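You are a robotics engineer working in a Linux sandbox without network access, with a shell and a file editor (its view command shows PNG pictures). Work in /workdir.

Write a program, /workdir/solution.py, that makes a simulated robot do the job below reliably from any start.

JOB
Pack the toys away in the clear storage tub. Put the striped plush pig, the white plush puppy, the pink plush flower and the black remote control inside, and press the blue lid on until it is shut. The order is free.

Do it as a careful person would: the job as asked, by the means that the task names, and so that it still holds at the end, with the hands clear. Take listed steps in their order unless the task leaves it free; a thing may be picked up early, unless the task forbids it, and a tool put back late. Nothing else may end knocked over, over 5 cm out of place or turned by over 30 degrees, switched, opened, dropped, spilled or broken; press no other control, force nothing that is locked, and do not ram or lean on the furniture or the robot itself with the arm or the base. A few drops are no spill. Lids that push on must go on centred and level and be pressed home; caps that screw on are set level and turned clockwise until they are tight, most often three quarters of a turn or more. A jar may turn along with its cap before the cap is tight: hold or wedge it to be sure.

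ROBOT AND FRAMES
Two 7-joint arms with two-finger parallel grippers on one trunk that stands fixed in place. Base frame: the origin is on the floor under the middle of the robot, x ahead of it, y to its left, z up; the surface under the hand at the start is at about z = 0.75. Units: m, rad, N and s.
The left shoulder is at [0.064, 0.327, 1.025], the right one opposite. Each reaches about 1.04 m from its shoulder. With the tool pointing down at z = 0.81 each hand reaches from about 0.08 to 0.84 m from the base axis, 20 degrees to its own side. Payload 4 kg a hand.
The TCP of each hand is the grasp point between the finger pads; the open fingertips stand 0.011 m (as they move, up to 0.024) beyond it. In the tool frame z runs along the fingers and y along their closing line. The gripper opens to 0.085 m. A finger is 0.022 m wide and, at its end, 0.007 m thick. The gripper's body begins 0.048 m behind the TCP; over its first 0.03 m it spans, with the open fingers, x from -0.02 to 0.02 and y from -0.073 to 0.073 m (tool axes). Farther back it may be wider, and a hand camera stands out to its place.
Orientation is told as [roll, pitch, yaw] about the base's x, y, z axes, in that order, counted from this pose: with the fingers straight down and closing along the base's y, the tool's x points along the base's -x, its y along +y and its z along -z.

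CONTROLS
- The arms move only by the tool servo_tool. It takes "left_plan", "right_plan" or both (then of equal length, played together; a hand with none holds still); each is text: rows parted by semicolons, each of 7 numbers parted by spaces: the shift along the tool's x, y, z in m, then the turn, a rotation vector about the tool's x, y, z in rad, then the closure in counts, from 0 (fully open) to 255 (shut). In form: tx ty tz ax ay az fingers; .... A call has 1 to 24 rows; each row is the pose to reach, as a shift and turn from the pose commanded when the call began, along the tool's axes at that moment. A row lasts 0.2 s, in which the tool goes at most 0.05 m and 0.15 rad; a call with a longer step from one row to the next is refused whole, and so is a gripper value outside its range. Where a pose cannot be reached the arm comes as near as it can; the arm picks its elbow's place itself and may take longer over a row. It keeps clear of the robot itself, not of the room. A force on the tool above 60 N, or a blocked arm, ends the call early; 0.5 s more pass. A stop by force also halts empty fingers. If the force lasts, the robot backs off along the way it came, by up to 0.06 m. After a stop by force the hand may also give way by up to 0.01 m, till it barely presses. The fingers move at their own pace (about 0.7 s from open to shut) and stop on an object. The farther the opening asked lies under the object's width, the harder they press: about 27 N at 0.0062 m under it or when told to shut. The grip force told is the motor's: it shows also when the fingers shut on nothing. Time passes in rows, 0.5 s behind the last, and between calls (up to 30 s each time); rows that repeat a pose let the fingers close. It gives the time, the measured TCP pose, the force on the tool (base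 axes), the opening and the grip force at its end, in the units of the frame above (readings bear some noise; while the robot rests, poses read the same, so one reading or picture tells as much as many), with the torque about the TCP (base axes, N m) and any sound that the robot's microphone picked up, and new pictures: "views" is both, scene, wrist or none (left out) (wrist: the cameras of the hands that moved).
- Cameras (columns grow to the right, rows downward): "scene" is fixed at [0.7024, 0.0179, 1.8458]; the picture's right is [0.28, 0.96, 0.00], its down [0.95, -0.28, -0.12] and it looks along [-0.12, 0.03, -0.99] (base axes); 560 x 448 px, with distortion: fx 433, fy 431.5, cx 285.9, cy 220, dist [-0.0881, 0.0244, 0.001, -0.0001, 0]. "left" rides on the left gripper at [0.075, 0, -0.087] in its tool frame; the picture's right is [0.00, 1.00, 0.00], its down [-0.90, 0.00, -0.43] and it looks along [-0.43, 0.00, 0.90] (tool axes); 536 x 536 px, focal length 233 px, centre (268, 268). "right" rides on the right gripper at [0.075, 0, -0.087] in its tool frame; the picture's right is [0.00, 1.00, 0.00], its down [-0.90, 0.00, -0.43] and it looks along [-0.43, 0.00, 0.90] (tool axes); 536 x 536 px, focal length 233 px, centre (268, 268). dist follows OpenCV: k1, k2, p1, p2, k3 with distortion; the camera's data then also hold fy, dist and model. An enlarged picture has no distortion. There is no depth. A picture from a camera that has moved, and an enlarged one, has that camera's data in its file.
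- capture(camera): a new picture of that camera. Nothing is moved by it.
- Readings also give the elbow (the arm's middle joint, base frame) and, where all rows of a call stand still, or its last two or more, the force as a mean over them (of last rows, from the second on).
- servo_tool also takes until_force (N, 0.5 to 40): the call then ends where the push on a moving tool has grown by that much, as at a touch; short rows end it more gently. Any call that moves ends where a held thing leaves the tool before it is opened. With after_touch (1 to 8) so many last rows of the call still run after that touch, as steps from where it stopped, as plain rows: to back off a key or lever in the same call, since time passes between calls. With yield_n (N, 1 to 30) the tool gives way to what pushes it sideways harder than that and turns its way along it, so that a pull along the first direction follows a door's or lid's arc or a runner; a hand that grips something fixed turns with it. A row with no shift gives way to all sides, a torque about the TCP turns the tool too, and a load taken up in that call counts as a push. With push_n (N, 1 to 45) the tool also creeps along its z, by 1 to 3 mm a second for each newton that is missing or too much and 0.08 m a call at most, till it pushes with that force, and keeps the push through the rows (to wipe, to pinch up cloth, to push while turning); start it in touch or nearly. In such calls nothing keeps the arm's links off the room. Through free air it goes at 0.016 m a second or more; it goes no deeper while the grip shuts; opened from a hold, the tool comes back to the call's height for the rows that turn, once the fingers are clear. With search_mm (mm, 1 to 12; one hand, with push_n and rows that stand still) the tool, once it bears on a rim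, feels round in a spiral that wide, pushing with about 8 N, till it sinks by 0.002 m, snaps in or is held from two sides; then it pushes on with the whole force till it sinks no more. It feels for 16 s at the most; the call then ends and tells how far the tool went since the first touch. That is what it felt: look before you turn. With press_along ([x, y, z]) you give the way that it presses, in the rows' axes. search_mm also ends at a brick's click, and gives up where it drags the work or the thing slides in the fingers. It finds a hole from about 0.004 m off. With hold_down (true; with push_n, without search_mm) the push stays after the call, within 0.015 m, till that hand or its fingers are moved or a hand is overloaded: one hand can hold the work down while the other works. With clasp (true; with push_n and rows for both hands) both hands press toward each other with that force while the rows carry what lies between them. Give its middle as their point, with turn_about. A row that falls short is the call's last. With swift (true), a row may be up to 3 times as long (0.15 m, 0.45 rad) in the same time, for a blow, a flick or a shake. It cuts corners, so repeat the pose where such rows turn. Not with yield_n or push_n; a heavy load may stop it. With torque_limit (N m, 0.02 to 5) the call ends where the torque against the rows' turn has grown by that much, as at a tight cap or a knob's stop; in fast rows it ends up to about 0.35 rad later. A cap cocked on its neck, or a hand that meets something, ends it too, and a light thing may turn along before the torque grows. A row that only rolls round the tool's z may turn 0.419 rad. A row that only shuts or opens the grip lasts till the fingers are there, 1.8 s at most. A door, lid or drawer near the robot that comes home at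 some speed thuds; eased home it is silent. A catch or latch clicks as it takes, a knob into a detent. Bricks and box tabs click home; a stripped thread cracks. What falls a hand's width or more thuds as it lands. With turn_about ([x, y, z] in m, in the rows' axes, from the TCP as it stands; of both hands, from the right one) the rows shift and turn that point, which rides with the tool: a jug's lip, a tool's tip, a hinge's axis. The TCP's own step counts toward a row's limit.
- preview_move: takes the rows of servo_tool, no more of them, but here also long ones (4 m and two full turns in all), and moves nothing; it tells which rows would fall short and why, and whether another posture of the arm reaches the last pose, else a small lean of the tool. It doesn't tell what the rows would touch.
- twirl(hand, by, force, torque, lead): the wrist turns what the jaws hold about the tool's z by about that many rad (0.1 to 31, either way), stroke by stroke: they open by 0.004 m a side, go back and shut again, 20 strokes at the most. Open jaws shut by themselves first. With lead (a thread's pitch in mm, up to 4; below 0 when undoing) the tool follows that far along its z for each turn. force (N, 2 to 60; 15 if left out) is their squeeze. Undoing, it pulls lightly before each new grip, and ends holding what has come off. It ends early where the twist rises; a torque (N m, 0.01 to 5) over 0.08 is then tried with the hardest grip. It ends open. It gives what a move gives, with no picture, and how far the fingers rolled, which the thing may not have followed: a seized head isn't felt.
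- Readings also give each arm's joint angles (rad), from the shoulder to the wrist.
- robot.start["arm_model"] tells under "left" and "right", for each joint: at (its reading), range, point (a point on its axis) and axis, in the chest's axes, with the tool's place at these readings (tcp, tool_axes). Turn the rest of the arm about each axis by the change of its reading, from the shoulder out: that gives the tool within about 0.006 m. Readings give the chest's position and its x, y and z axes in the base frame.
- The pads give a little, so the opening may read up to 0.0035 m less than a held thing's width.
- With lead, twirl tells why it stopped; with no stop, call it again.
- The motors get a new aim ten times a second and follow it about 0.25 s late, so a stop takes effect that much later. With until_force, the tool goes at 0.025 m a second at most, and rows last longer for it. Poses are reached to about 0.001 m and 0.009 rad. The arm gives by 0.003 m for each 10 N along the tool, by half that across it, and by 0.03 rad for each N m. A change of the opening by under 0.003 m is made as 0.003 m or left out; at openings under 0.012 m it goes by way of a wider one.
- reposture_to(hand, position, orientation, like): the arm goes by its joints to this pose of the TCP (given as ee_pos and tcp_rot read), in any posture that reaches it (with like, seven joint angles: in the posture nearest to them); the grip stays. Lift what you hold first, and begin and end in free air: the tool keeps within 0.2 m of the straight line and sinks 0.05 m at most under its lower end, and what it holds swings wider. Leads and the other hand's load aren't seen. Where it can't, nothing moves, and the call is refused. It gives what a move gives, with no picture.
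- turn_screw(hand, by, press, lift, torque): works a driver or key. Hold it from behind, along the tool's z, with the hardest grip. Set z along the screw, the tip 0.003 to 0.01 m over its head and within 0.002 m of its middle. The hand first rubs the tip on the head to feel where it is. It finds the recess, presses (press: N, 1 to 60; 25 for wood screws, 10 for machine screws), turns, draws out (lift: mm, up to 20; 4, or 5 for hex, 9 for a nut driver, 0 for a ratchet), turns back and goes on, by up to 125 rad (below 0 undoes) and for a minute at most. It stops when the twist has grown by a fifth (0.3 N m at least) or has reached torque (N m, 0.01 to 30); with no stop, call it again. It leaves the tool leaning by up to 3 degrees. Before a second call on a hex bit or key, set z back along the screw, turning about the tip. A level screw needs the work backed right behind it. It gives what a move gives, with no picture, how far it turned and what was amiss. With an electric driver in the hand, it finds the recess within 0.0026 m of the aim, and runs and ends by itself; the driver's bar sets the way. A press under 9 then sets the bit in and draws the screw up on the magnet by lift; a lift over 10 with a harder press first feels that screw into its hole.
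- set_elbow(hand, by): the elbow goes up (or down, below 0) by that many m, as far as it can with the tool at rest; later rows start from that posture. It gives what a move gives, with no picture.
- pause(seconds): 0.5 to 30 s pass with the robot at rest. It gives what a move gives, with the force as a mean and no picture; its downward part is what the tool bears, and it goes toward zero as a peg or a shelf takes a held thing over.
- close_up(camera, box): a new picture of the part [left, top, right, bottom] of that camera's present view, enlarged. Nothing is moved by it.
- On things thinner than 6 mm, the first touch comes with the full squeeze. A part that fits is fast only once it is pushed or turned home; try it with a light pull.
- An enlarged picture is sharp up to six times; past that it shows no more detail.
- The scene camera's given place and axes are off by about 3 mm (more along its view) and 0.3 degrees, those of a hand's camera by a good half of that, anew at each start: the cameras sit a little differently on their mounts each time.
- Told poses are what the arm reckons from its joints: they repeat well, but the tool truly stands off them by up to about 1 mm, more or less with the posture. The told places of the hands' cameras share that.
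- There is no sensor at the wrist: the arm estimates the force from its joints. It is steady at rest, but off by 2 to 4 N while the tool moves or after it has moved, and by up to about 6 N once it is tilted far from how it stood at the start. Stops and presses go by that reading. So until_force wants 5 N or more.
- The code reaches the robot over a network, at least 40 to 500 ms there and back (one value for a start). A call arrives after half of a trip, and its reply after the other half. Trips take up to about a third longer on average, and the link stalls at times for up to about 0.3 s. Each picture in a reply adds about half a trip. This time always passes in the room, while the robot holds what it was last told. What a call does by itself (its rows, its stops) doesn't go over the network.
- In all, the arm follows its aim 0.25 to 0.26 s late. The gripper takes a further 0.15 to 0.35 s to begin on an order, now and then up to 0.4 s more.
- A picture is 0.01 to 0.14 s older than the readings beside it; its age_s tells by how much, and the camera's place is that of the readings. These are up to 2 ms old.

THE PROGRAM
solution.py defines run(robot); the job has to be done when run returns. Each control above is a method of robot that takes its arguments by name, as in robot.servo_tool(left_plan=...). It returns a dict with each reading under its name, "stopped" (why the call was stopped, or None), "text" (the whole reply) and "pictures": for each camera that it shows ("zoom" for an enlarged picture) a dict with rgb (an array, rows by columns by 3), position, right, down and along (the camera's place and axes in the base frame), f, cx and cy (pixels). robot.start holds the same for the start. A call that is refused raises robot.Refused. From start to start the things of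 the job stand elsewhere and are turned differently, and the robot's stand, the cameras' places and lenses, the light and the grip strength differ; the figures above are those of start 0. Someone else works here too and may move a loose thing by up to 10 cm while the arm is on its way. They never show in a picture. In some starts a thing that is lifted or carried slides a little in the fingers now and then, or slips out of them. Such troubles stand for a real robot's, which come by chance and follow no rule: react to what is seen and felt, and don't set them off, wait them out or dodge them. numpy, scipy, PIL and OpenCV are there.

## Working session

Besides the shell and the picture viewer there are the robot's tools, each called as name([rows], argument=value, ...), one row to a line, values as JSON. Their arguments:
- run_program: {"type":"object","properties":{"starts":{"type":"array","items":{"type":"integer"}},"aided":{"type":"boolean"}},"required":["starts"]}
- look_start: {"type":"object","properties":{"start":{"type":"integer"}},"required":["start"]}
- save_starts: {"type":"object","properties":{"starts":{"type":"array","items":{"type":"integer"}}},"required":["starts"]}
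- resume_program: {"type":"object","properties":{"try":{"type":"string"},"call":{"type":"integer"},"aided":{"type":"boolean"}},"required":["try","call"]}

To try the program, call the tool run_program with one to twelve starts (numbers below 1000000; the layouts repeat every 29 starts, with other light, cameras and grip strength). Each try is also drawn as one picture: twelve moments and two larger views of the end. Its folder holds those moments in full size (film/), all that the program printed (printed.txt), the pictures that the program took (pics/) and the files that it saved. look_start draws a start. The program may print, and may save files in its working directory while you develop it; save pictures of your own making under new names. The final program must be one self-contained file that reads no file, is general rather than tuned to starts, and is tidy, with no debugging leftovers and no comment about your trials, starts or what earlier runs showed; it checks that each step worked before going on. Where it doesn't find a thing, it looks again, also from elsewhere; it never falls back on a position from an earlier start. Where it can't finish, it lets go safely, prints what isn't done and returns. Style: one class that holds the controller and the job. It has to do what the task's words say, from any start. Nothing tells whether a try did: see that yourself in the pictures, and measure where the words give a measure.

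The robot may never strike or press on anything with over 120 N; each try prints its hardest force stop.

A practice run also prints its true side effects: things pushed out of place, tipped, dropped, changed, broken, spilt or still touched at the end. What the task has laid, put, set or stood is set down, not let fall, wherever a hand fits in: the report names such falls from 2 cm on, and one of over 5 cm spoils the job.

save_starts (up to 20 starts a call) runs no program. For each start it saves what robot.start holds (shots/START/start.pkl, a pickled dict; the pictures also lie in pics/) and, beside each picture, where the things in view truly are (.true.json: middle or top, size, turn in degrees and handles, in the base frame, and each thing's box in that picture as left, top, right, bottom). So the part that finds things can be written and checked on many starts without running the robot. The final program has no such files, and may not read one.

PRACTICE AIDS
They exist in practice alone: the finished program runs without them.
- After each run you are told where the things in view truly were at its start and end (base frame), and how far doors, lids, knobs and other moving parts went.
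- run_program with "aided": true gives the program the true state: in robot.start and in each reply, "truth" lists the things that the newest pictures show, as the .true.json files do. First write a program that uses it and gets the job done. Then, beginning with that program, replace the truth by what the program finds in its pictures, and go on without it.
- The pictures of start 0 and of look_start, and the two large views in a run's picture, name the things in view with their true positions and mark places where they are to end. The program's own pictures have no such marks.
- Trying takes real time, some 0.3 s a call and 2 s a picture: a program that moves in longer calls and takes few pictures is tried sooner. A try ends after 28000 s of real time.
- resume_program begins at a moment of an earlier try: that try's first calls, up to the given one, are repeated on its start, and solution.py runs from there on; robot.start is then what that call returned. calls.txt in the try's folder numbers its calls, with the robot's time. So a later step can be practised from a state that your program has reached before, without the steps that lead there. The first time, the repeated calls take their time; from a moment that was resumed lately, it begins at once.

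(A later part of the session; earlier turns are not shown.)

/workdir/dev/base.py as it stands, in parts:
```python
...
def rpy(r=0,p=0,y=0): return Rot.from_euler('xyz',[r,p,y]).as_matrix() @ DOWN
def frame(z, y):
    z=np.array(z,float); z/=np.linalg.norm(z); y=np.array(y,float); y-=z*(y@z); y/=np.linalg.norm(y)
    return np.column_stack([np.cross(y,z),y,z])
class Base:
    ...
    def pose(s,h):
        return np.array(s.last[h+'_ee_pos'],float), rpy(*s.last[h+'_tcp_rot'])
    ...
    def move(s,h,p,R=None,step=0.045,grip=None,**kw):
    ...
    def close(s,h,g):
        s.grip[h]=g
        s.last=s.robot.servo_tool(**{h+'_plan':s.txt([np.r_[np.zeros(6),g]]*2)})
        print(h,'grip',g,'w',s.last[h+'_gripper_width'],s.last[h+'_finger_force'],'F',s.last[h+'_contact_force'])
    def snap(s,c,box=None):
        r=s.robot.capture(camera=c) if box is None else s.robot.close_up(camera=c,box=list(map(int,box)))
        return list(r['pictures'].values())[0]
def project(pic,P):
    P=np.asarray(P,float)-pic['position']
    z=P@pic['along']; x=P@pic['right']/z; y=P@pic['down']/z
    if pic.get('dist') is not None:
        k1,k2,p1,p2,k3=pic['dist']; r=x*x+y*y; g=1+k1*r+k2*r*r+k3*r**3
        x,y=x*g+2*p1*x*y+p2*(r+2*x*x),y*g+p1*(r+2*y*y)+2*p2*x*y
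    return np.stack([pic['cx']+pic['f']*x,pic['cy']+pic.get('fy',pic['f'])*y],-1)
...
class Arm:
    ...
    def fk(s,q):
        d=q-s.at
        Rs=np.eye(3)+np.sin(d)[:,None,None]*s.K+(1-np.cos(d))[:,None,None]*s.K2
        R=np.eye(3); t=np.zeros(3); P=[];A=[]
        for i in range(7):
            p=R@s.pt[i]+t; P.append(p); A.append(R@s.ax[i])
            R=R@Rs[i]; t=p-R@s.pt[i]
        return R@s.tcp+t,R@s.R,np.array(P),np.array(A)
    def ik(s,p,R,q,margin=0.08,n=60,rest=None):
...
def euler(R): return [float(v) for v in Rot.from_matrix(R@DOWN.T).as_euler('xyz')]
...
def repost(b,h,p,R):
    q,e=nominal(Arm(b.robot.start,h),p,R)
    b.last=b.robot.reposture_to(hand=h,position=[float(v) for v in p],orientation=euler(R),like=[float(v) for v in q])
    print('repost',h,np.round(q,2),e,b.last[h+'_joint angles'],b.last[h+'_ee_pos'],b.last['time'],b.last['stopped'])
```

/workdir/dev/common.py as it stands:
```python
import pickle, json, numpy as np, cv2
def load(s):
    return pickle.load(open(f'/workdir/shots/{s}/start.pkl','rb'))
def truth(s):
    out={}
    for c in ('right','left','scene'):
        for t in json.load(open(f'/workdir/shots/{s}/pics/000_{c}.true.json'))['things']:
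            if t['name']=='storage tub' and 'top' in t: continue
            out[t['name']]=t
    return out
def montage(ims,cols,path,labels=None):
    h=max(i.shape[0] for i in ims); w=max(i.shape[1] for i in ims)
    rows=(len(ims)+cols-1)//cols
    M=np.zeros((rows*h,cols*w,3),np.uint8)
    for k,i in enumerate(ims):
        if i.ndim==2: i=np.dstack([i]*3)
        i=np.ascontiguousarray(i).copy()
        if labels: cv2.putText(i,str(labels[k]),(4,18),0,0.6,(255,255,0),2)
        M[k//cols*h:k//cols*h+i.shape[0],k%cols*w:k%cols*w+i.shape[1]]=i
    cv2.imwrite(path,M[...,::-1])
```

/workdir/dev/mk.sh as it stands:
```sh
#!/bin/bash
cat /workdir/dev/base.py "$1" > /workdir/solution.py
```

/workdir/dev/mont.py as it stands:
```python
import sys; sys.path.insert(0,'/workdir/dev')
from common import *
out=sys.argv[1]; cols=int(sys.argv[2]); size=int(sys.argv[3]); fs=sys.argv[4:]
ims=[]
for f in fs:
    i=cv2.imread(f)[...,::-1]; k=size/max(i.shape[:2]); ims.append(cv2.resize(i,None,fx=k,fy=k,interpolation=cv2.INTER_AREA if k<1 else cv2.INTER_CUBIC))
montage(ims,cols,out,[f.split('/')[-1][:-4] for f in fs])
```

run_program(starts=[0], aided=true)

```text
start 0: the program ran to its end; ended at 102 s after 63 calls; force stops 0; side effects: none; picture: runs/004_start0/film.png
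truly, at the start (base frame, m): remote control middle [0.563, 0.327, 0.761], turned -70.0 degrees; storage tub top [0.82, 0.31, 0.753], turned -90.0 degrees; striped plush pig middle [0.5, -0.104, 0.776]; storage tub middle [0.82, 0.31, 0.802], turned -90.0 degrees; plush puppy middle [0.84, 0.081, 0.768]; plush flower middle [0.692, -0.049, 0.768]; drive stick middle [0.582, 0.287, 0.787], turned to -0.0 degrees (shut 0.0, open 25.0); light button middle [0.533, 0.354, 0.764], slid to -0.0 (shut 0.0, open 0.003); artificial plant middle [0.683, 0.084, 0.781], turned -129.0 degrees
truly, at the end (base frame, m): remote control middle [0.563, 0.327, 0.761], turned -70.0 degrees; storage tub top [0.82, 0.31, 0.753], turned -90.0 degrees; striped plush pig middle [0.5, -0.104, 0.776]; storage tub middle [0.82, 0.31, 0.802], turned -90.0 degrees; plush puppy middle [0.84, 0.081, 0.768]; plush flower middle [0.692, -0.049, 0.768]; tub lid middle [0.818, -0.31, 0.755], turned -90.0 degrees; pink box lid middle [1.046, -0.365, 0.778], turned to -0.0 degrees (shut 0.0, open 115.0); drive stick middle [0.582, 0.287, 0.787], turned to -0.0 degrees (shut 0.0, open 25.0); pink box middle [1.048, -0.365, 0.761], turned -90.0 degrees; blue pencil case lid middle [1.051, -0.213, 0.774], turned to -0.0 degrees (shut 0.0, open 115.0); artificial plant middle [0.683, 0.084, 0.781], turned -129.0 degrees; blue pencil case middle [1.053, -0.213, 0.759], turned -90.0 degrees
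truly, parts that move: drive stick turns from 0 (shut) to 25 (open) degrees: -0 at the start, -0 to -0 on the way, -0 at the end; light button slides from 0 (shut) to 3 (open) mm: -0 at the start, -0 to -0 on the way, -0 at the end; pink box lid turns from 0 (shut) to 115 (open) degrees: -0 at the start, -0 to -0 on the way, -0 at the end; blue pencil case lid turns from 0 (shut) to 115 (open) degrees: -0 at the start, -0 to -0 on the way, -0 at the end; clear pencil case lid turns from 0 (shut) to 115 (open) degrees: -0 at the start, -0 to -0 on the way, -0 at the end
.7497 -0.3103  0.7942] ang err 0.002 F [3.0, 0.2, -1.3] w 0.0 None t 88.4 
time: 87.6
left_ee_pos: [0.3998, 0.3998, 1.1001]
left_tcp_rot: [-0.002, 0.002, 1.567]
left_contact_force: [-0.5, -0.7, -0.4]
left_ft_torque: [0.22, -0.05, 0.19]
left_gripper_width: 0.0852
left_finger_force: 0.0
left_joint angles: [-0.086, 0.079, 0.136, 1.604, -0.012, 1.459, 1.796]
left_elbow: [0.093, 0.3381, 1.444]
right_ee_pos: [0.7503, -0.3102, 0.7841]
right_tcp_rot: [0.001, -0.002, -1.571]
right_contact_force: [1.2, -1.2, 1.4]
right_ft_torque: [0.31, 0.41, 0.19]
right_gripper_width: 0.0
right_finger_force: 21.3
right_joint angles: [0.037, 1.18, 0.031, 0.684, -0.03, 1.274, 1.555]
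right_elbow: [0.4489, -0.321, 1.185]
right joints allow a turn about the tool's z of: [4.887, -1.571]
chest position: [-0.0, 0.0001, 1.0248]
chest axes: [[1.0, 0.0, 0.0], [0.0, 1.0, 0.0], [0.0, 0.0, 1.0]]
stopped in row 10 (right hand): the force on the tool changed by as much as was asked; the commanded pose now lies on the row's line, as far along as the tool got
right to [ 0.7  -0.31  0.82] at [ 0.7003 -0.3093  0.8213] ang err 0.002 F [1.9, -0.5, -0.5] w 0.0416 None t 89.5 
right to [ 0.7   -0.31   0.785] at [ 0.7003 -0.3105  0.7855] ang err 0.003 F [-0.7, 0.5, -0.8] w 0.0416 None t 91.3 
right to [ 0.7  -0.31  0.76] at [ 0.7011 -0.3105  0.7824] ang err 0.005 F [0.0, 0.1, 0.5] w 0.0416 stopped in row 6 (right hand): the force on the tool changed by as much as was asked; the commanded pose now lies on the row's line, as far along as the tool got t 93.2 
right to [ 0.7011 -0.3105  0.7854] at [ 0.6999 -0.3098  0.785 ] ang err 0.004 F [3.0, -0.1, -0.6] w 0.0416 None t 94.8 
right grip 255 w 0.0 21.6 F [1.0, 0.6, -0.6]
right to [ 0.7011 -0.3105  0.8024] at [ 0.701  -0.3109  0.803 ] ang err 0.005 F [1.1, -0.9, -2.6] w 0.0 None t 98.4 
right to [ 0.7011 -0.3105  0.9024] at [ 0.7006 -0.3103  0.9028] ang err 0.004 F [2.8, -1.0, -2.1] w 0.0 None t 101.3 
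{'name': 'tub lid', 'centre': [0.818, -0.31, 0.755], 'size': [0.233, 0.233, 0.011], 'yaw': -90.0, 'tilt': 0, 'foot_top_z': [0.75, 0.761]}
{'name': 'pink box lid', 'centre': [1.046, -0.365, 0.778], 'handles': [[1.01, -0.365, 0.774]], 'moves': 'turns', 'axis': [0.0, 1.0, 0.0], 'pivot': [1.085, -0.365, 0.772], 'now': -0.0, 'shut_open': [0.0, 115.0]}
{'name': 'blue pencil case lid', 'centre': [1.051, -0.213, 0.774], 'handles': [[1.019, -0.213, 0.77]], 'moves': 'turns', 'axis': [0.0, 1.0, 0.0], 'pivot': [1.084, -0.213, 0.768], 'now': -0.0, 'shut_open': [0.0, 115.0]}
```

```bash
cd /workdir; grep -E "PROBE|repost" runs/004_start0/printed.txt; grep -E "^right to \[ 0.[0-9]+ +-0.31 +0.76 ?\]" runs/004_start0/printed.txt | cut -c1-130; python3 dev/mont.py v/b.png 4 450 $(ls runs/004_start0/pics/*right.png | grep -v 000_)
```

```text
repost left [-0.18  0.08  0.03  1.6  -0.    1.46  1.78] 0.00012228513233729257 [-0.086, 0.079, 0.136, 1.604, -0.012, 1.459, 1.798] [0.3998, 0.3999, 1.1] 6.8 None
repost right [ 0.09  0.59  0.11  1.2  -0.06  1.36  1.58] 3.2748066668000356e-05 [0.098, 0.59, 0.115, 1.192, -0.063, 1.368, 1.581] [0.6001, -0.3103, 0.9995] 10.3 None
PROBE    0.66 [0.6598, -0.3097, 0.7735] [0.8, 0.3, 1.5]
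PROBE    0.676 [0.6769, -0.3101, 0.7783] [-0.6, -1.1, 0.6]
PROBE    0.68 [0.6803, -0.3098, 0.7786] [1.1, -1.6, 2.3]
PROBE    0.684 [0.6846, -0.3095, 0.7787] [0.1, -0.2, 1.1]
PROBE    0.688 [0.6887, -0.3095, 0.7785] [1.2, -1.4, 0.7]
PROBE    0.692 [0.6923, -0.31, 0.7786] [1.0, 0.1, 0.9]
PROBE    0.696 [0.6959, -0.3101, 0.7838] [1.6, -1.6, 1.0]
PROBE    0.7 [0.6999, -0.3097, 0.7842] [0.6, -1.5, 1.6]
PROBE    0.704 [0.7042, -0.3101, 0.7841] [0.3, 0.5, 3.0]
PROBE    0.708 [0.7083, -0.3098, 0.7843] [0.7, -1.0, 3.1]
PROBE    0.712 [0.7122, -0.3096, 0.7842] [0.6, -0.5, 0.7]
PROBE    0.716 [0.7168, -0.3096, 0.7842] [1.0, -1.2, -0.1]
PROBE    0.72 [0.7205, -0.3097, 0.7843] [1.3, 0.2, 1.0]
PROBE    0.724 [0.7238, -0.31, 0.7844] [0.5, -0.5, 1.2]
PROBE    0.73 [0.7306, -0.31, 0.7842] [0.5, 0.5, 0.8]
PROBE    0.75 [0.7503, -0.3102, 0.7841] [1.2, -1.2, 1.4]
right to [ 0.66 -0.31  0.76] at [ 0.6598 -0.3097  0.7735] ang err 0.006 F [0.8, 0.3, 1.5] w 0.0 stopped in row 17 (right hand): th
right to [ 0.676 -0.31   0.76 ] at [ 0.6769 -0.3101  0.7783] ang err 0.008 F [-0.6, -1.1, 0.6] w 0.0 stopped in row 13 (right hand
right to [ 0.68 -0.31  0.76] at [ 0.6803 -0.3098  0.7786] ang err 0.004 F [1.1, -1.6, 2.3] w 0.0 stopped in row 13 (right hand): t
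right to [ 0.684 -0.31   0.76 ] at [ 0.6846 -0.3095  0.7787] ang err 0.003 F [0.1, -0.2, 1.1] w 0.0 stopped in row 14 (right hand)
right to [ 0.688 -0.31   0.76 ] at [ 0.6887 -0.3095  0.7785] ang err 0.008 F [1.2, -1.4, 0.7] w 0.0 stopped in row 15 (right hand)
right to [ 0.692 -0.31   0.76 ] at [ 0.6923 -0.31    0.7786] ang err 0.007 F [1.0, 0.1, 0.9] w 0.0 stopped in row 13 (right hand):
right to [ 0.696 -0.31   0.76 ] at [ 0.6959 -0.3101  0.7838] ang err 0.003 F [1.6, -1.6, 1.0] w 0.0 stopped in row 9 (right hand):
right to [ 0.7  -0.31  0.76] at [ 0.6999 -0.3097  0.7842] ang err 0.005 F [0.6, -1.5, 1.6] w 0.0 stopped in row 11 (right hand): t
right to [ 0.704 -0.31   0.76 ] at [ 0.7042 -0.3101  0.7841] ang err 0.005 F [0.3, 0.5, 3.0] w 0.0 stopped in row 9 (right hand): 
right to [ 0.708 -0.31   0.76 ] at [ 0.7083 -0.3098  0.7843] ang err 0.008 F [0.7, -1.0, 3.1] w 0.0 stopped in row 11 (right hand)
right to [ 0.712 -0.31   0.76 ] at [ 0.7122 -0.3096  0.7842] ang err 0.004 F [0.6, -0.5, 0.7] w 0.0 stopped in row 12 (right hand)
right to [ 0.716 -0.31   0.76 ] at [ 0.7168 -0.3096  0.7842] ang err 0.003 F [1.0, -1.2, -0.1] w 0.0 stopped in row 11 (right hand
right to [ 0.72 -0.31  0.76] at [ 0.7205 -0.3097  0.7843] ang err 0.006 F [1.3, 0.2, 1.0] w 0.0 stopped in row 11 (right hand): th
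right to [ 0.724 -0.31   0.76 ] at [ 0.7238 -0.31    0.7844] ang err 0.003 F [0.5, -0.5, 1.2] w 0.0 stopped in row 10 (right hand)
right to [ 0.73 -0.31  0.76] at [ 0.7306 -0.31    0.7842] ang err 0.004 F [0.5, 0.5, 0.8] w 0.0 stopped in row 11 (right hand): th
right to [ 0.75 -0.31  0.76] at [ 0.7503 -0.3102  0.7841] ang err 0.002 F [1.2, -1.2, 1.4] w 0.0 stopped in row 10 (right hand): t
right to [ 0.7  -0.31  0.76] at [ 0.7011 -0.3105  0.7824] ang err 0.005 F [0.0, 0.1, 0.5] w 0.0416 stopped in row 6 (right hand): 
```

View /workdir/v/b.png

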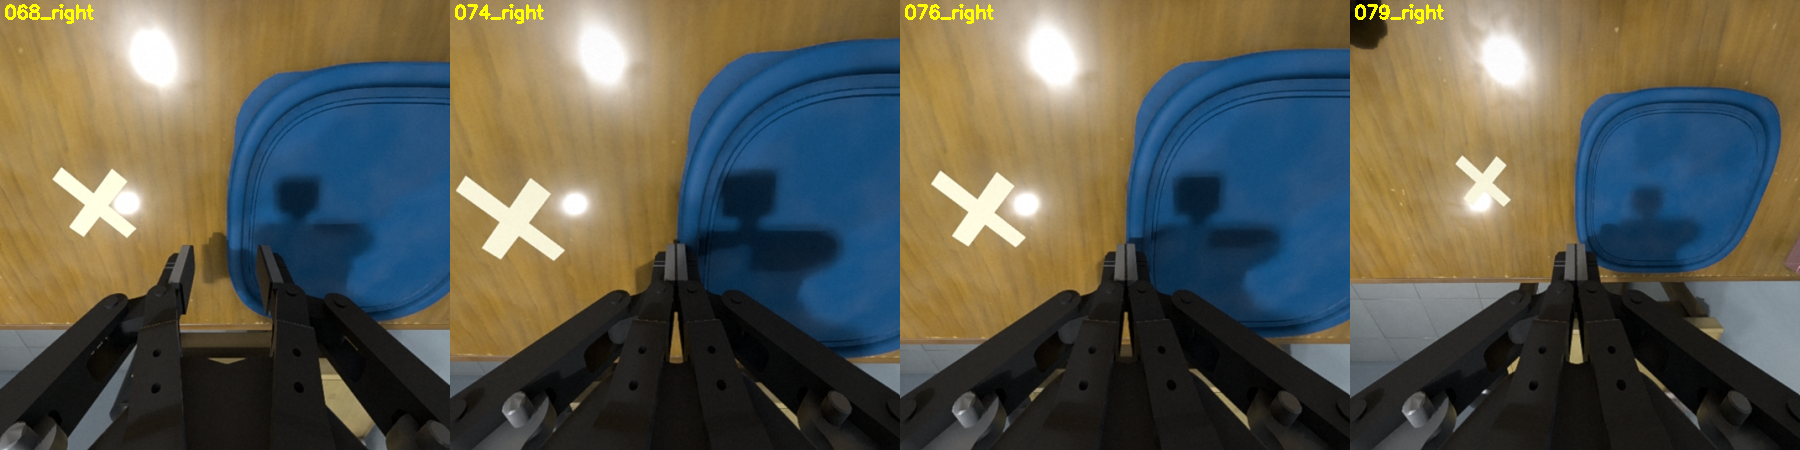

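```bash
cd /workdir/dev; cat >> common.py <<'E'
def loadpic(path):
    p=json.load(open(path[:-4]+'.json'))
    for k in ('position','right','down','along','dist'):
        if k in p: p[k]=np.array(p[k],float)
    p['rgb']=np.ascontiguousarray(cv2.imread(path)[...,::-1]); return p
def ortho(pic,z,x0,x1,y0,y1,res):
    from base import project
    X,Y=np.meshgrid(np.arange(x0,x1,res),np.arange(y0,y1,res),indexing='ij')
    uv=project(pic,np.dstack([X,Y,np.full_like(X,z)])).astype(np.float32)
    return cv2.remap(pic['rgb'],uv[...,0],uv[...,1],cv2.INTER_CUBIC)
def grid(im,x0,y0,res,step=0.1):
    im=im.copy()
    for x in np.arange(-1,2,step):
        r=int(round((x-x0)/res)); cv2.line(im,(0,r),(im.shape[1],r),(0,255,255),1); cv2.putText(im,'%.2f'%x,(2,r-2),0,0.4,(255,255,0))
    for y in np.arange(-2,2,step):
        c=int(round((y-y0)/res)); cv2.line(im,(c,0),(c,im.shape[0]),(0,255,255),1); cv2.putText(im,'%.2f'%y,(c+2,32),0,0.4,(255,255,0))
    return im
E
python3 -c "
from common import *
ims=[grid(ortho(load(s)['pictures']['scene'],0.75,-0.1,1.2,-1.1,0.8,0.0022),-0.1,-1.1,0.0022) for s in (2,9,15,19)]
montage(ims,2,'../v/a.png',[2,9,15,19])
"
```

```text
(no output)
```

View /workdir/v/a.png

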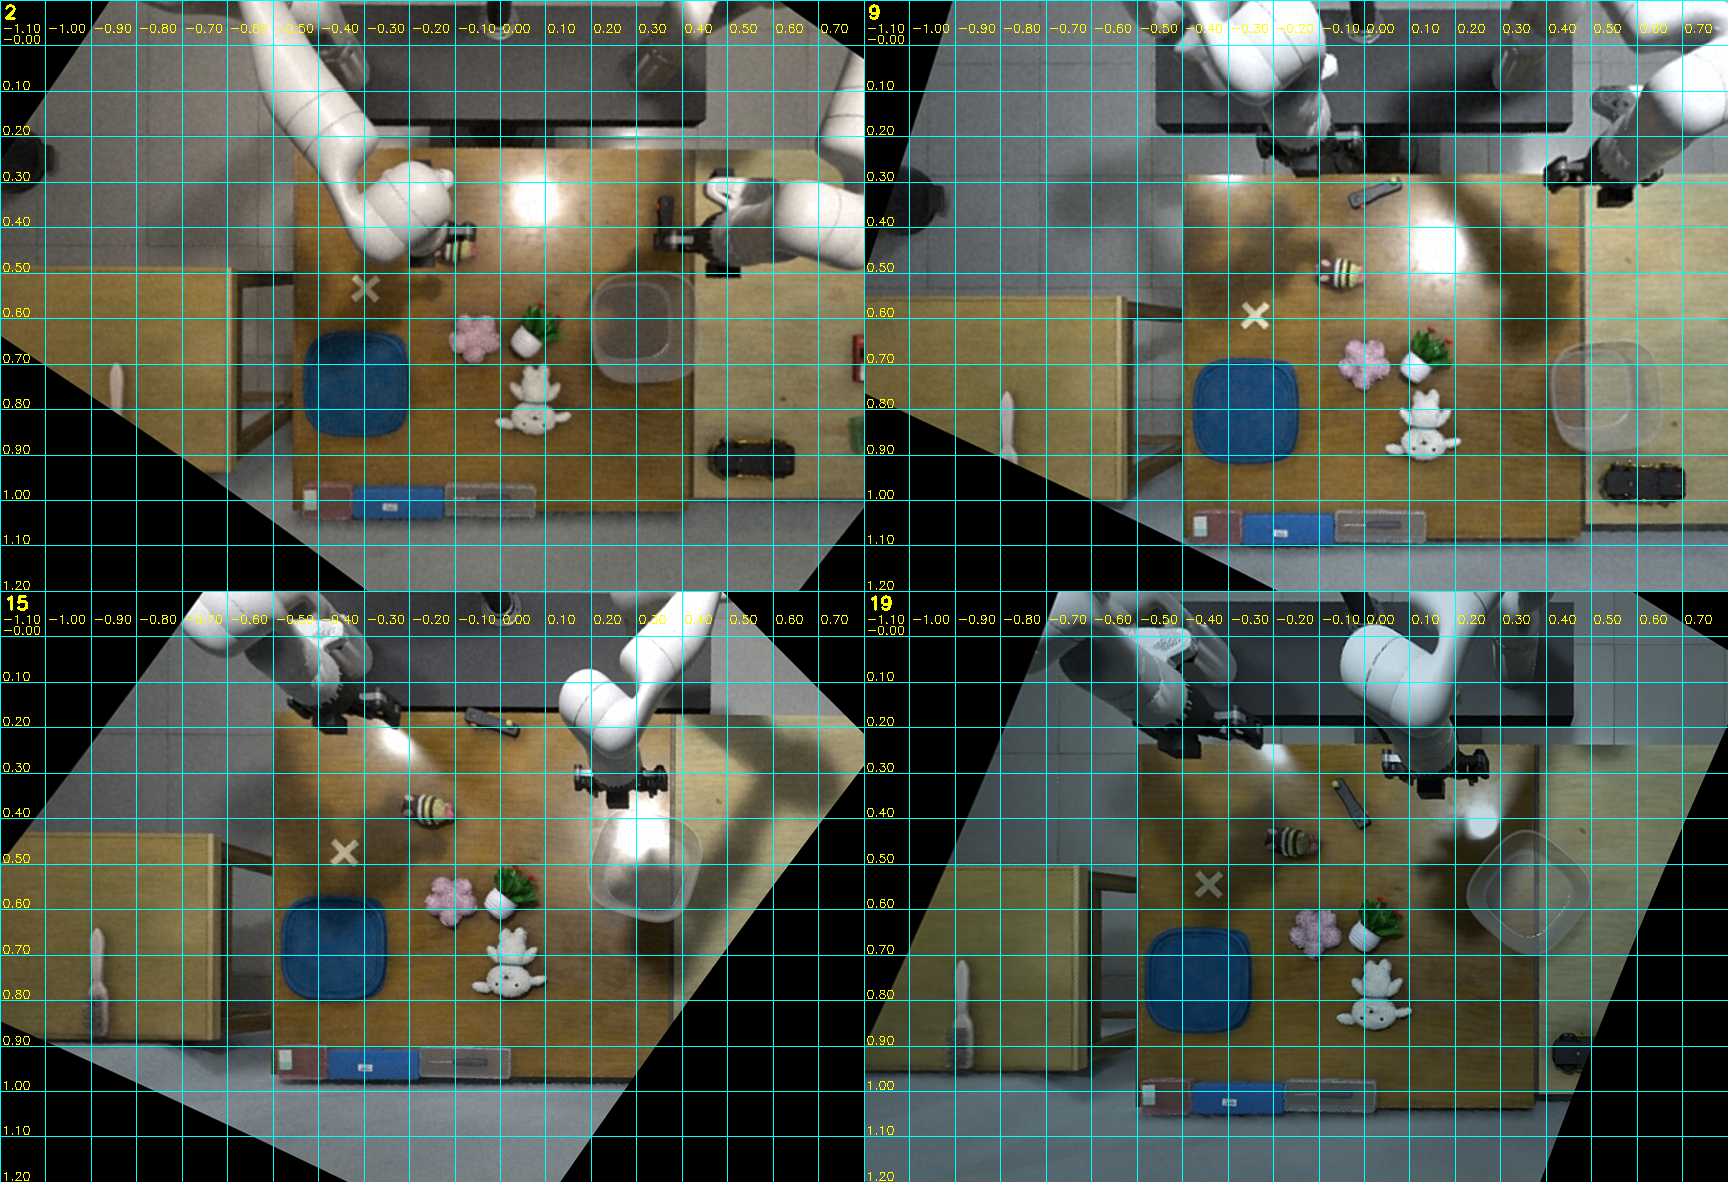

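```bash
cd /workdir/dev; cat >> base.py <<'E'
def solutions(arm,p,R,n=24,seed=0):
    rng=np.random.default_rng(seed); out=[]
    az=np.arctan2(p[1]-arm.pt[0][1],p[0]-arm.pt[0][0])*arm.ax[0][2]
    for i in range(n):
        q0=np.array([az+rng.normal()*0.5,0.9,rng.normal()*0.4,1.3,rng.uniform(-2.5,2.5),rng.uniform(-1.5,1.5),rng.uniform(-2.5,2.5)])
        q,e=arm.ik(np.array(p,float),R,q0)
        if e<1e-3: out.append(q)
    return out
def flat(az,up=1,pitch=0):
    return frame([np.cos(az)*np.cos(pitch),np.sin(az)*np.cos(pitch),-np.sin(pitch)],[0,0,up])
def tr(r,*names):
    for t in r.get('truth',[]):
        if any(t['name']==n for n in names) and 'centre' in t: print('   TRUE',{k:v for k,v in t.items() if k not in('size',)})
E
python3 -c "
from common import *
from base import *
np.set_printoptions(precision=2,suppress=True,linewidth=200)
a=Arm(load(0),'right')
for az in (90,70,50):
 for up in (1,-1):
  print(az,up)
  S=solutions(a,[0.45,-0.5,0.753],flat(np.radians(az),up))
  S.sort(key=lambda q:abs(q[2]))
  for q in S[:4]: print('  ',q,a.fk(q)[2][3])
print('tub')
for up in (1,-1):
  S=solutions(a,[0.82,0.19,0.86],flat(np.radians(90),up))+solutions(a,[0.73,0.22,0.86],flat(np.radians(45),up))
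  for q in S[:4]: print('  ',q,a.fk(q)[2][3])
"

```

```text
90 1
   [-1.03  1.68 -0.39  0.81 -0.5   1.96 -2.21] [ 0.27 -0.69  0.98]
   [-1.1   1.72 -0.61  0.81 -0.32  1.92 -2.32] [ 0.24 -0.7   0.97]
   [-1.14  1.76 -0.75  0.8  -0.2   1.9  -2.39] [ 0.23 -0.71  0.95]
   [-1.15  1.77 -0.8   0.8   2.97 -1.9   0.73] [ 0.22 -0.71  0.95]
90 -1
   [-1.03  1.68 -0.39  0.81 -0.5   1.96  0.93] [ 0.27 -0.69  0.98]
   [-1.03  1.68 -0.4   0.81 -0.49  1.96  0.92] [ 0.27 -0.69  0.98]
   [-1.05  1.69 -0.45  0.81  2.69 -1.95 -2.24] [ 0.26 -0.7   0.98]
   [-1.2   1.85 -1.07  0.8   0.06  1.89  0.59] [ 0.2  -0.71  0.91]
70 1
   [-1.02  1.53  0.    1.22 -0.94  1.81 -1.88] [ 0.28 -0.69  1.04]
   [-0.99  1.53  0.05  1.22 -0.98  1.84 -1.86] [ 0.29 -0.68  1.04]
   [-0.99  1.53  0.06  1.22 -0.98  1.85 -1.86] [ 0.29 -0.68  1.04]
   [-0.99  1.53  0.06  1.22  2.16 -1.85  1.28] [ 0.29 -0.68  1.04]
70 -1
   [-1.06  1.53 -0.06  1.22 -0.89  1.78  1.23] [ 0.26 -0.7   1.04]
   [-0.98  1.53  0.06  1.22  2.15 -1.85 -1.86] [ 0.29 -0.68  1.04]
   [-0.96  1.53  0.11  1.22  2.12 -1.88 -1.84] [ 0.3  -0.68  1.04]
   [-1.09  1.54 -0.14  1.21  2.31 -1.73 -1.95] [ 0.25 -0.71  1.04]
50 1
   [-1.13  1.47  0.01  1.57 -1.15  1.62 -1.65] [ 0.24 -0.71  1.07]
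   [-1.15  1.47 -0.02  1.57 -1.12  1.59 -1.67] [ 0.23 -0.71  1.07]
   [-1.11  1.47  0.04  1.57  1.98 -1.65  1.49] [ 0.24 -0.71  1.07]
   [-1.19  1.48 -0.08  1.57 -1.08  1.54 -1.69] [ 0.21 -0.72  1.06]
50 -1
   [-1.13  1.47  0.01  1.57  2.   -1.62 -1.66] [ 0.23 -0.71  1.07]
   [-1.12  1.47  0.01  1.57 -1.15  1.62  1.49] [ 0.24 -0.71  1.07]
   [-1.07  1.47  0.1   1.57  1.94 -1.69 -1.63] [ 0.26 -0.7   1.06]
   [-1.23  1.48 -0.14  1.57 -1.03  1.49  1.42] [ 0.19 -0.73  1.06]
tub
   [ 0.9   1.36  0.5   1.34  0.   -1.1   1.08] [ 0.32 -0.01  1.11]
   [ 0.67  1.31  0.07  1.33  0.15 -1.08  1.43] [ 0.38 -0.08  1.13]
   [ 0.48  1.34 -0.28  1.32  0.27 -1.02  1.71] [ 0.42 -0.15  1.12]
   [ 0.91  1.36  0.52  1.34 -0.   -1.1   1.07] [ 0.32 -0.01  1.11]
   [ 1.2   2.12  1.96  1.35 -0.42 -0.78  2.84] [ 0.2 -0.   0.8]
   [ 1.22  2.04  1.83  1.35 -0.41 -0.83  2.97] [0.2  0.02 0.83]
   [ 0.28  1.46 -0.71  1.31  0.4  -0.92 -1.07] [ 0.46 -0.22  1.08]
   [ 1.21  2.1   1.92  1.35  2.72  0.79 -0.26] [0.2  0.   0.81]
```

```bash
cd /workdir/dev; cat >> base.py <<'E'
def repost2(b,h,p,R,q0):
    q,e=Arm(b.robot.start,h).ik(np.array(p,float),R,np.array(q0,float))
    b.last=b.robot.reposture_to(hand=h,position=[float(v) for v in p],orientation=euler(R),like=[float(v) for v in q])
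    print('repost',h,np.round(q,2),e,b.last[h+'_joint angles'],b.last[h+'_ee_pos'],b.last['time'],b.last['stopped'])
def zoom(b,cam,c,half):
    p=b.robot.start['pictures']['scene'] if cam=='scene' else b.snap(cam)
    u=project(p,c); return b.snap(cam,[u[0]-half,u[1]-half,u[0]+half,u[1]+half])
E
cat > e3.py <<'E'
def run(robot):
    b=Base(robot)
    repost(b,'left',[0.4,0.4,1.1],rpy(0,0,np.pi/2))
    R=rpy(0,0,-np.pi/2)
    repost(b,'right',[0.6,-0.31,1.0],R)
    b.move('right',[0.77,-0.31,0.80],R,grip=0)
    b.move('right',[0.77,-0.31,0.78],R)
    b.move('right',[0.77,-0.31,0.755],R,step=0.002,until_force=6)
    p,_=b.pose('right')
    b.move('right',p+[0,0,-0.002],R)
    b.move('right',p+[-0.16,0,-0.002],R,step=0.015)
    tr(robot.capture(camera='scene'),'tub lid')
    b.move('right',p+[-0.35,0,-0.002],R,step=0.015)
    b.move('right',p+[-0.35,-0.085,-0.002],R,step=0.015)
    b.move('right',p+[-0.35,-0.085,0.1],R)
    r=robot.capture(camera='scene'); tr(r,'tub lid')
    c=np.array([t for t in r['truth'] if t['name']=='tub lid'][0]['centre'])
    az=np.radians(70); F=flat(az,-1); d=F[:,2]
    g=np.array([c[0],c[1]-0.1165,0.7525])-d*0.006
    b.move('right',[0.4,-0.5,0.95],R)
    repost2(b,'right',g-d*0.05+[0,0,0.15],F,[-1.06,1.53,-0.06,1.22,-0.89,1.78,1.23])
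    b.move('right',g-d*0.05,F)
    b.snap('right')
    b.move('right',g,F,grip=130,step=0.01)
    b.snap('right')
    b.close('right',255)
    b.snap('right')
    b.move('right',g+[0,0,0.03],F,step=0.01)
    b.snap('right')
    b.move('right',g+[0,0.1,0.15],F,step=0.02)
    b.snap('right')
    tr(robot.capture(camera='scene'),'tub lid')
    print(b.last['text'])
E
./mk.sh e3.py
```

```text
(no output)
```

run_program(starts=[0], aided=true)

```text
start 0: the program ran to its end; ended at 40 s after 25 calls; force stops 0; side effects: tub/cap is still touched; picture: runs/005_start0/film.png
truly, at the start (base frame, m): remote control middle [0.563, 0.327, 0.761], turned -70.0 degrees; storage tub top [0.82, 0.31, 0.753], turned -90.0 degrees; striped plush pig middle [0.5, -0.104, 0.776]; storage tub middle [0.82, 0.31, 0.802], turned -90.0 degrees; plush puppy middle [0.84, 0.081, 0.768]; plush flower middle [0.692, -0.049, 0.768]; drive stick middle [0.582, 0.287, 0.787], turned to -0.0 degrees (shut 0.0, open 25.0); light button middle [0.533, 0.354, 0.764], slid to -0.0 (shut 0.0, open 0.003); artificial plant middle [0.683, 0.084, 0.781], turned -129.0 degrees
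truly, at the end (base frame, m): remote control middle [0.563, 0.327, 0.761], turned -70.0 degrees; storage tub top [0.82, 0.31, 0.753], turned -90.0 degrees; striped plush pig middle [0.5, -0.104, 0.776]; storage tub middle [0.82, 0.31, 0.802], turned -90.0 degrees; plush puppy middle [0.84, 0.081, 0.768]; plush flower middle [0.692, -0.049, 0.768]; tub lid middle [0.45, -0.235, 0.903], turned -89.0 degrees; drive stick middle [0.582, 0.287, 0.787], turned to -0.0 degrees (shut 0.0, open 25.0)
truly, parts that move: drive stick turns from 0 (shut) to 25 (open) degrees: -0 at the start, -0 to -0 on the way, -0 at the end; light button slides from 0 (shut) to 3 (open) mm: -0 at the start, -0 to -0 on the way, -0 at the end; pink box lid turns from 0 (shut) to 115 (open) degrees: -0 at the start, -0 to -0 on the way, -0 at the end; blue pencil case lid turns from 0 (shut) to 115 (open) degrees: -0 at the start, -0 to -0 on the way, -0 at the end; clear pencil case lid turns from 0 (shut) to 115 (open) degrees: -0 at the start, -0 to -0 on the way, -0 at the end
104  0.769 ] at [ 0.6114 -0.3087  0.7707] ang err 0.015 F [4.7, -1.4, 5.2] w 0.0864 None t 19.2 
   TRUE {'name': 'tub lid', 'centre': [0.644, -0.309, 0.755], 'yaw': -91.0, 'tilt': 0, 'foot_top_z': [0.75, 0.761]}
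right to [ 0.4202 -0.3104  0.769 ] at [ 0.4206 -0.3113  0.7709] ang err 0.010 F [4.4, 0.1, 8.5] w 0.0861 None t 22.6 
right to [ 0.4202 -0.3954  0.769 ] at [ 0.4181 -0.393   0.7694] ang err 0.010 F [0.1, 4.3, 12.6] w 0.0876 None t 24.5 
right to [ 0.4202 -0.3954  0.871 ] at [ 0.4199 -0.3977  0.8331] ang err 0.010 F [1.5, -0.1, -1.3] w 0.0852 stopped in row 3 (right hand): the held thing left the tool; the commanded pose is now the measured one t 25.6 
   TRUE {'name': 'tub lid', 'centre': [0.449, -0.345, 0.755], 'yaw': -90.0, 'tilt': 0, 'foot_top_z': [0.75, 0.761]}
right to [ 0.4  -0.5   0.95] at [ 0.4001 -0.5004  0.9508] ang err 0.002 F [1.3, 0.8, -0.2] w 0.0852 None t 27.2 
repost right [-1.1   1.2  -0.06  1.44 -0.89  1.86  1.15] 1.545376424681973e-05 [-1.11, 1.203, -0.073, 1.442, -0.883, 1.852, 1.145] [0.4293, -0.5145, 0.9025] 30.7 None
right to [ 0.4298 -0.5141  0.7525] at [ 0.4306 -0.5143  0.7521] ang err 0.003 F [4.9, -0.2, -1.5] w 0.0852 None t 32.2 
right to [ 0.4469 -0.4671  0.7525] at [ 0.444  -0.4741  0.7513] ang err 0.016 F [-0.1, -12.7, -1.2] w 0.0436 None t 34.0 
right grip 255 w 0.0112 27.3 F [-2.4, -15.0, 5.2]
right to [ 0.4469 -0.4671  0.7825] at [ 0.4498 -0.457   0.7802] ang err 0.007 F [4.9, -0.3, -2.1] w 0.0112 None t 37.4 
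right to [ 0.4469 -0.3671  0.9025] at [ 0.4462 -0.367   0.9025] ang err 0.008 F [4.6, -2.1, -2.1] w 0.0112 None t 39.8 
   TRUE {'name': 'tub lid', 'centre': [0.45, -0.235, 0.903], 'yaw': -89.0, 'tilt': 1, 'foot_top_z': [0.896, 0.91]}
time: 39.8
left_ee_pos: [0.3998, 0.3995, 1.1007]
left_tcp_rot: [0.0, 0.0, 1.571]
left_contact_force: [-0.9, 0.0, 0.3]
left_ft_torque: [0.11, 0.0, 0.09]
left_gripper_width: 0.0852
left_finger_force: 0.1
left_joint angles: [-0.072, 0.079, 0.148, 1.602, -0.012, 1.463, 1.791]
left_elbow: [0.094, 0.3379, 1.4441]
right_ee_pos: [0.4462, -0.367, 0.9025]
right_tcp_rot: [-1.572, 0.003, 2.8]
right_contact_force: [4.6, -2.1, -2.1]
right_ft_torque: [0.2, 0.3, 0.49]
right_gripper_width: 0.0112
right_finger_force: 26.2
right_joint angles: [-1.035, 1.138, -0.246, 1.847, -0.953, 1.484, 1.309]
right_elbow: [0.25, -0.6609, 1.2032]
right joints allow a turn about the tool's z of: [4.538, -3.316]
chest position: [-0.0, 0.0001, 1.0248]
chest axes: [[1.0, 0.0, 0.0], [0.0, 1.0, 0.0], [0.0, 0.0, 1.0]]
```

```bash
cd /workdir; head -12 runs/005_start0/printed.txt | cut -c1-150; python3 dev/mont.py v/b.png 4 450 $(ls runs/005_start0/pics/*{right,scene}.png | grep -v 000_)
```

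```text
repost left [-0.18  0.08  0.03  1.6  -0.    1.46  1.78] 0.00012228513233729257 [-0.072, 0.079, 0.148, 1.602, -0.012, 1.463, 1.791] [0.3997, 0.3997, 1.
repost right [ 0.09  0.59  0.11  1.2  -0.06  1.36  1.58] 3.2748066668000356e-05 [0.089, 0.586, 0.108, 1.196, -0.068, 1.363, 1.587] [0.6002, -0.3105, 0
right to [ 0.77 -0.31  0.8 ] at [ 0.7697 -0.3105  0.8005] ang err 0.008 F [2.2, -0.2, 0.0] w 0.0852 None t 12.2 
right to [ 0.77 -0.31  0.78] at [ 0.771  -0.3104  0.7816] ang err 0.004 F [0.3, -0.1, -0.5] w 0.0852 None t 13.1 
right to [ 0.77  -0.31   0.755] at [ 0.7702 -0.3104  0.771 ] ang err 0.003 F [0.1, 0.4, 1.5] w 0.0852 stopped in row 9 (right hand): the force on the 
right to [ 0.7702 -0.3104  0.769 ] at [ 0.7704 -0.3104  0.771 ] ang err 0.003 F [0.4, 0.5, 3.0] w 0.0852 None t 16.3 
right to [ 0.6102 -0.3104  0.769 ] at [ 0.6114 -0.3087  0.7707] ang err 0.015 F [4.7, -1.4, 5.2] w 0.0864 None t 19.2 
   TRUE {'name': 'tub lid', 'centre': [0.644, -0.309, 0.755], 'yaw': -91.0, 'tilt': 0, 'foot_top_z': [0.75, 0.761]}
right to [ 0.4202 -0.3104  0.769 ] at [ 0.4206 -0.3113  0.7709] ang err 0.010 F [4.4, 0.1, 8.5] w 0.0861 None t 22.6 
right to [ 0.4202 -0.3954  0.769 ] at [ 0.4181 -0.393   0.7694] ang err 0.010 F [0.1, 4.3, 12.6] w 0.0876 None t 24.5 
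right to [ 0.4202 -0.3954  0.871 ] at [ 0.4199 -0.3977  0.8331] ang err 0.010 F [1.5, -0.1, -1.3] w 0.0852 stopped in row 3 (right hand): the held thi
   TRUE {'name': 'tub lid', 'centre': [0.449, -0.345, 0.755], 'yaw': -90.0, 'tilt': 0, 'foot_top_z': [0.75, 0.761]}
```

View /workdir/v/b.png

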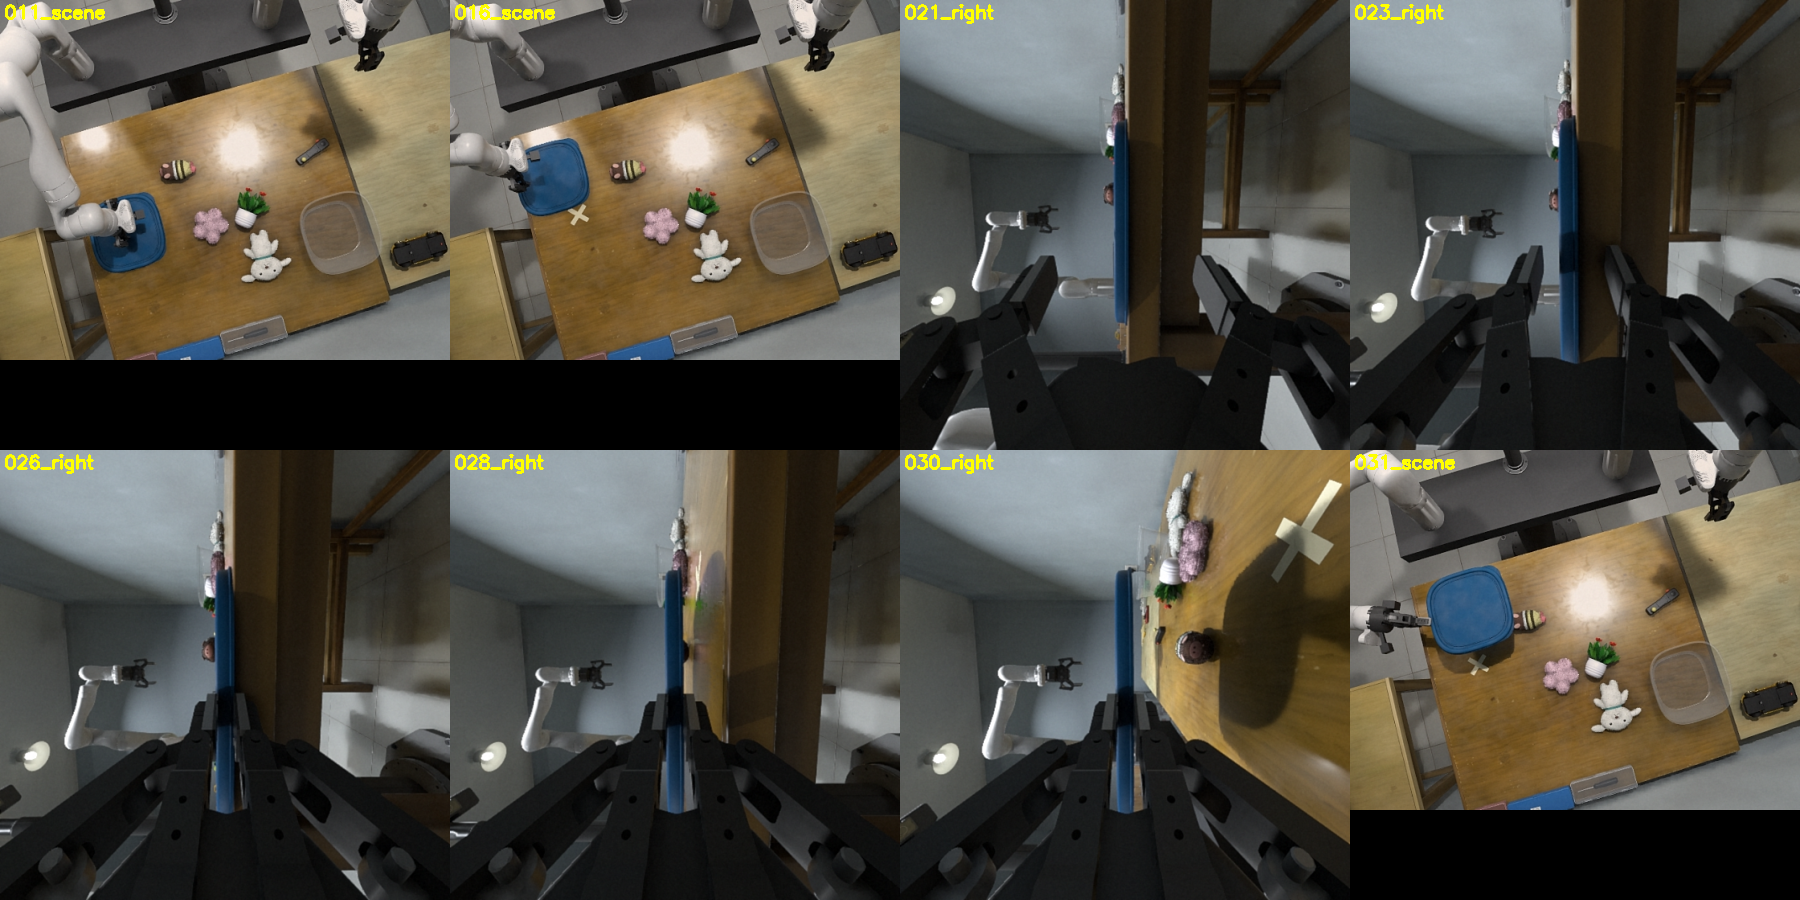

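```bash
cd /workdir/dev; cat ../runs/005_start0/calls.txt | head -14; cat > e4.py <<'E'
def probe(b,h,xy,R,z0=0.792):
    b.move(h,[xy[0],xy[1],z0],R)
    r=b.move(h,[xy[0],xy[1],0.765],R,step=0.002,until_force=6)
    print('PROBE',np.round(xy,3),round(r[h+'_ee_pos'][2]-0.7735,4),bool(r['stopped']))
    b.move(h,[xy[0],xy[1],z0],R)
def run(robot):
    b=Base(robot)
    repost(b,'left',[0.4,0.4,1.1],rpy(0,0,np.pi/2))
    R=rpy(0,0,-np.pi/2)
    repost(b,'right',[0.6,-0.31,1.0],R)
    b.move('right',[0.5,-0.31,0.80],R,grip=255)
    for y in (-0.40,-0.43,-0.445,-0.455,-0.465,-0.475): probe(b,'right',[0.5,y],R)
    b.move('right',[0.7,-0.31,0.80],R)
    for deg in (-90,-135,135):
        a=np.radians(deg); u=np.array([np.cos(a),np.sin(a)])
        R=rpy(0,0,{-90:-np.pi,-135:-np.pi*1.25,135:-np.pi*0.75}[deg])
        b.move('right',np.r_[np.array([0.8,-0.31])+u*0.1,0.81],R)
        for r in ([0.119,0.115,0.111,0.107,0.103,0.099,0.095] if deg==-90 else np.arange(0.152,0.09,-0.005)):
            print('PROBE r',deg,round(r,3)); probe(b,'right',np.array([0.8,-0.31])+u*(r+0.007),R)
    tr(robot.capture(camera='scene'),'tub lid')
E
./mk.sh e4.py
```

```text
1 6.9 s reposture_to
2 10.3 s reposture_to
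3 12.2 s servo_tool
4 13.1 s servo_tool
5 15.5 s servo_tool
6 16.3 s servo_tool
7 19.2 s servo_tool
8 19.3 s capture
9 22.6 s servo_tool
10 24.5 s servo_tool
11 25.6 s servo_tool
12 25.7 s capture
13 27.2 s servo_tool
14 30.7 s reposture_to
```

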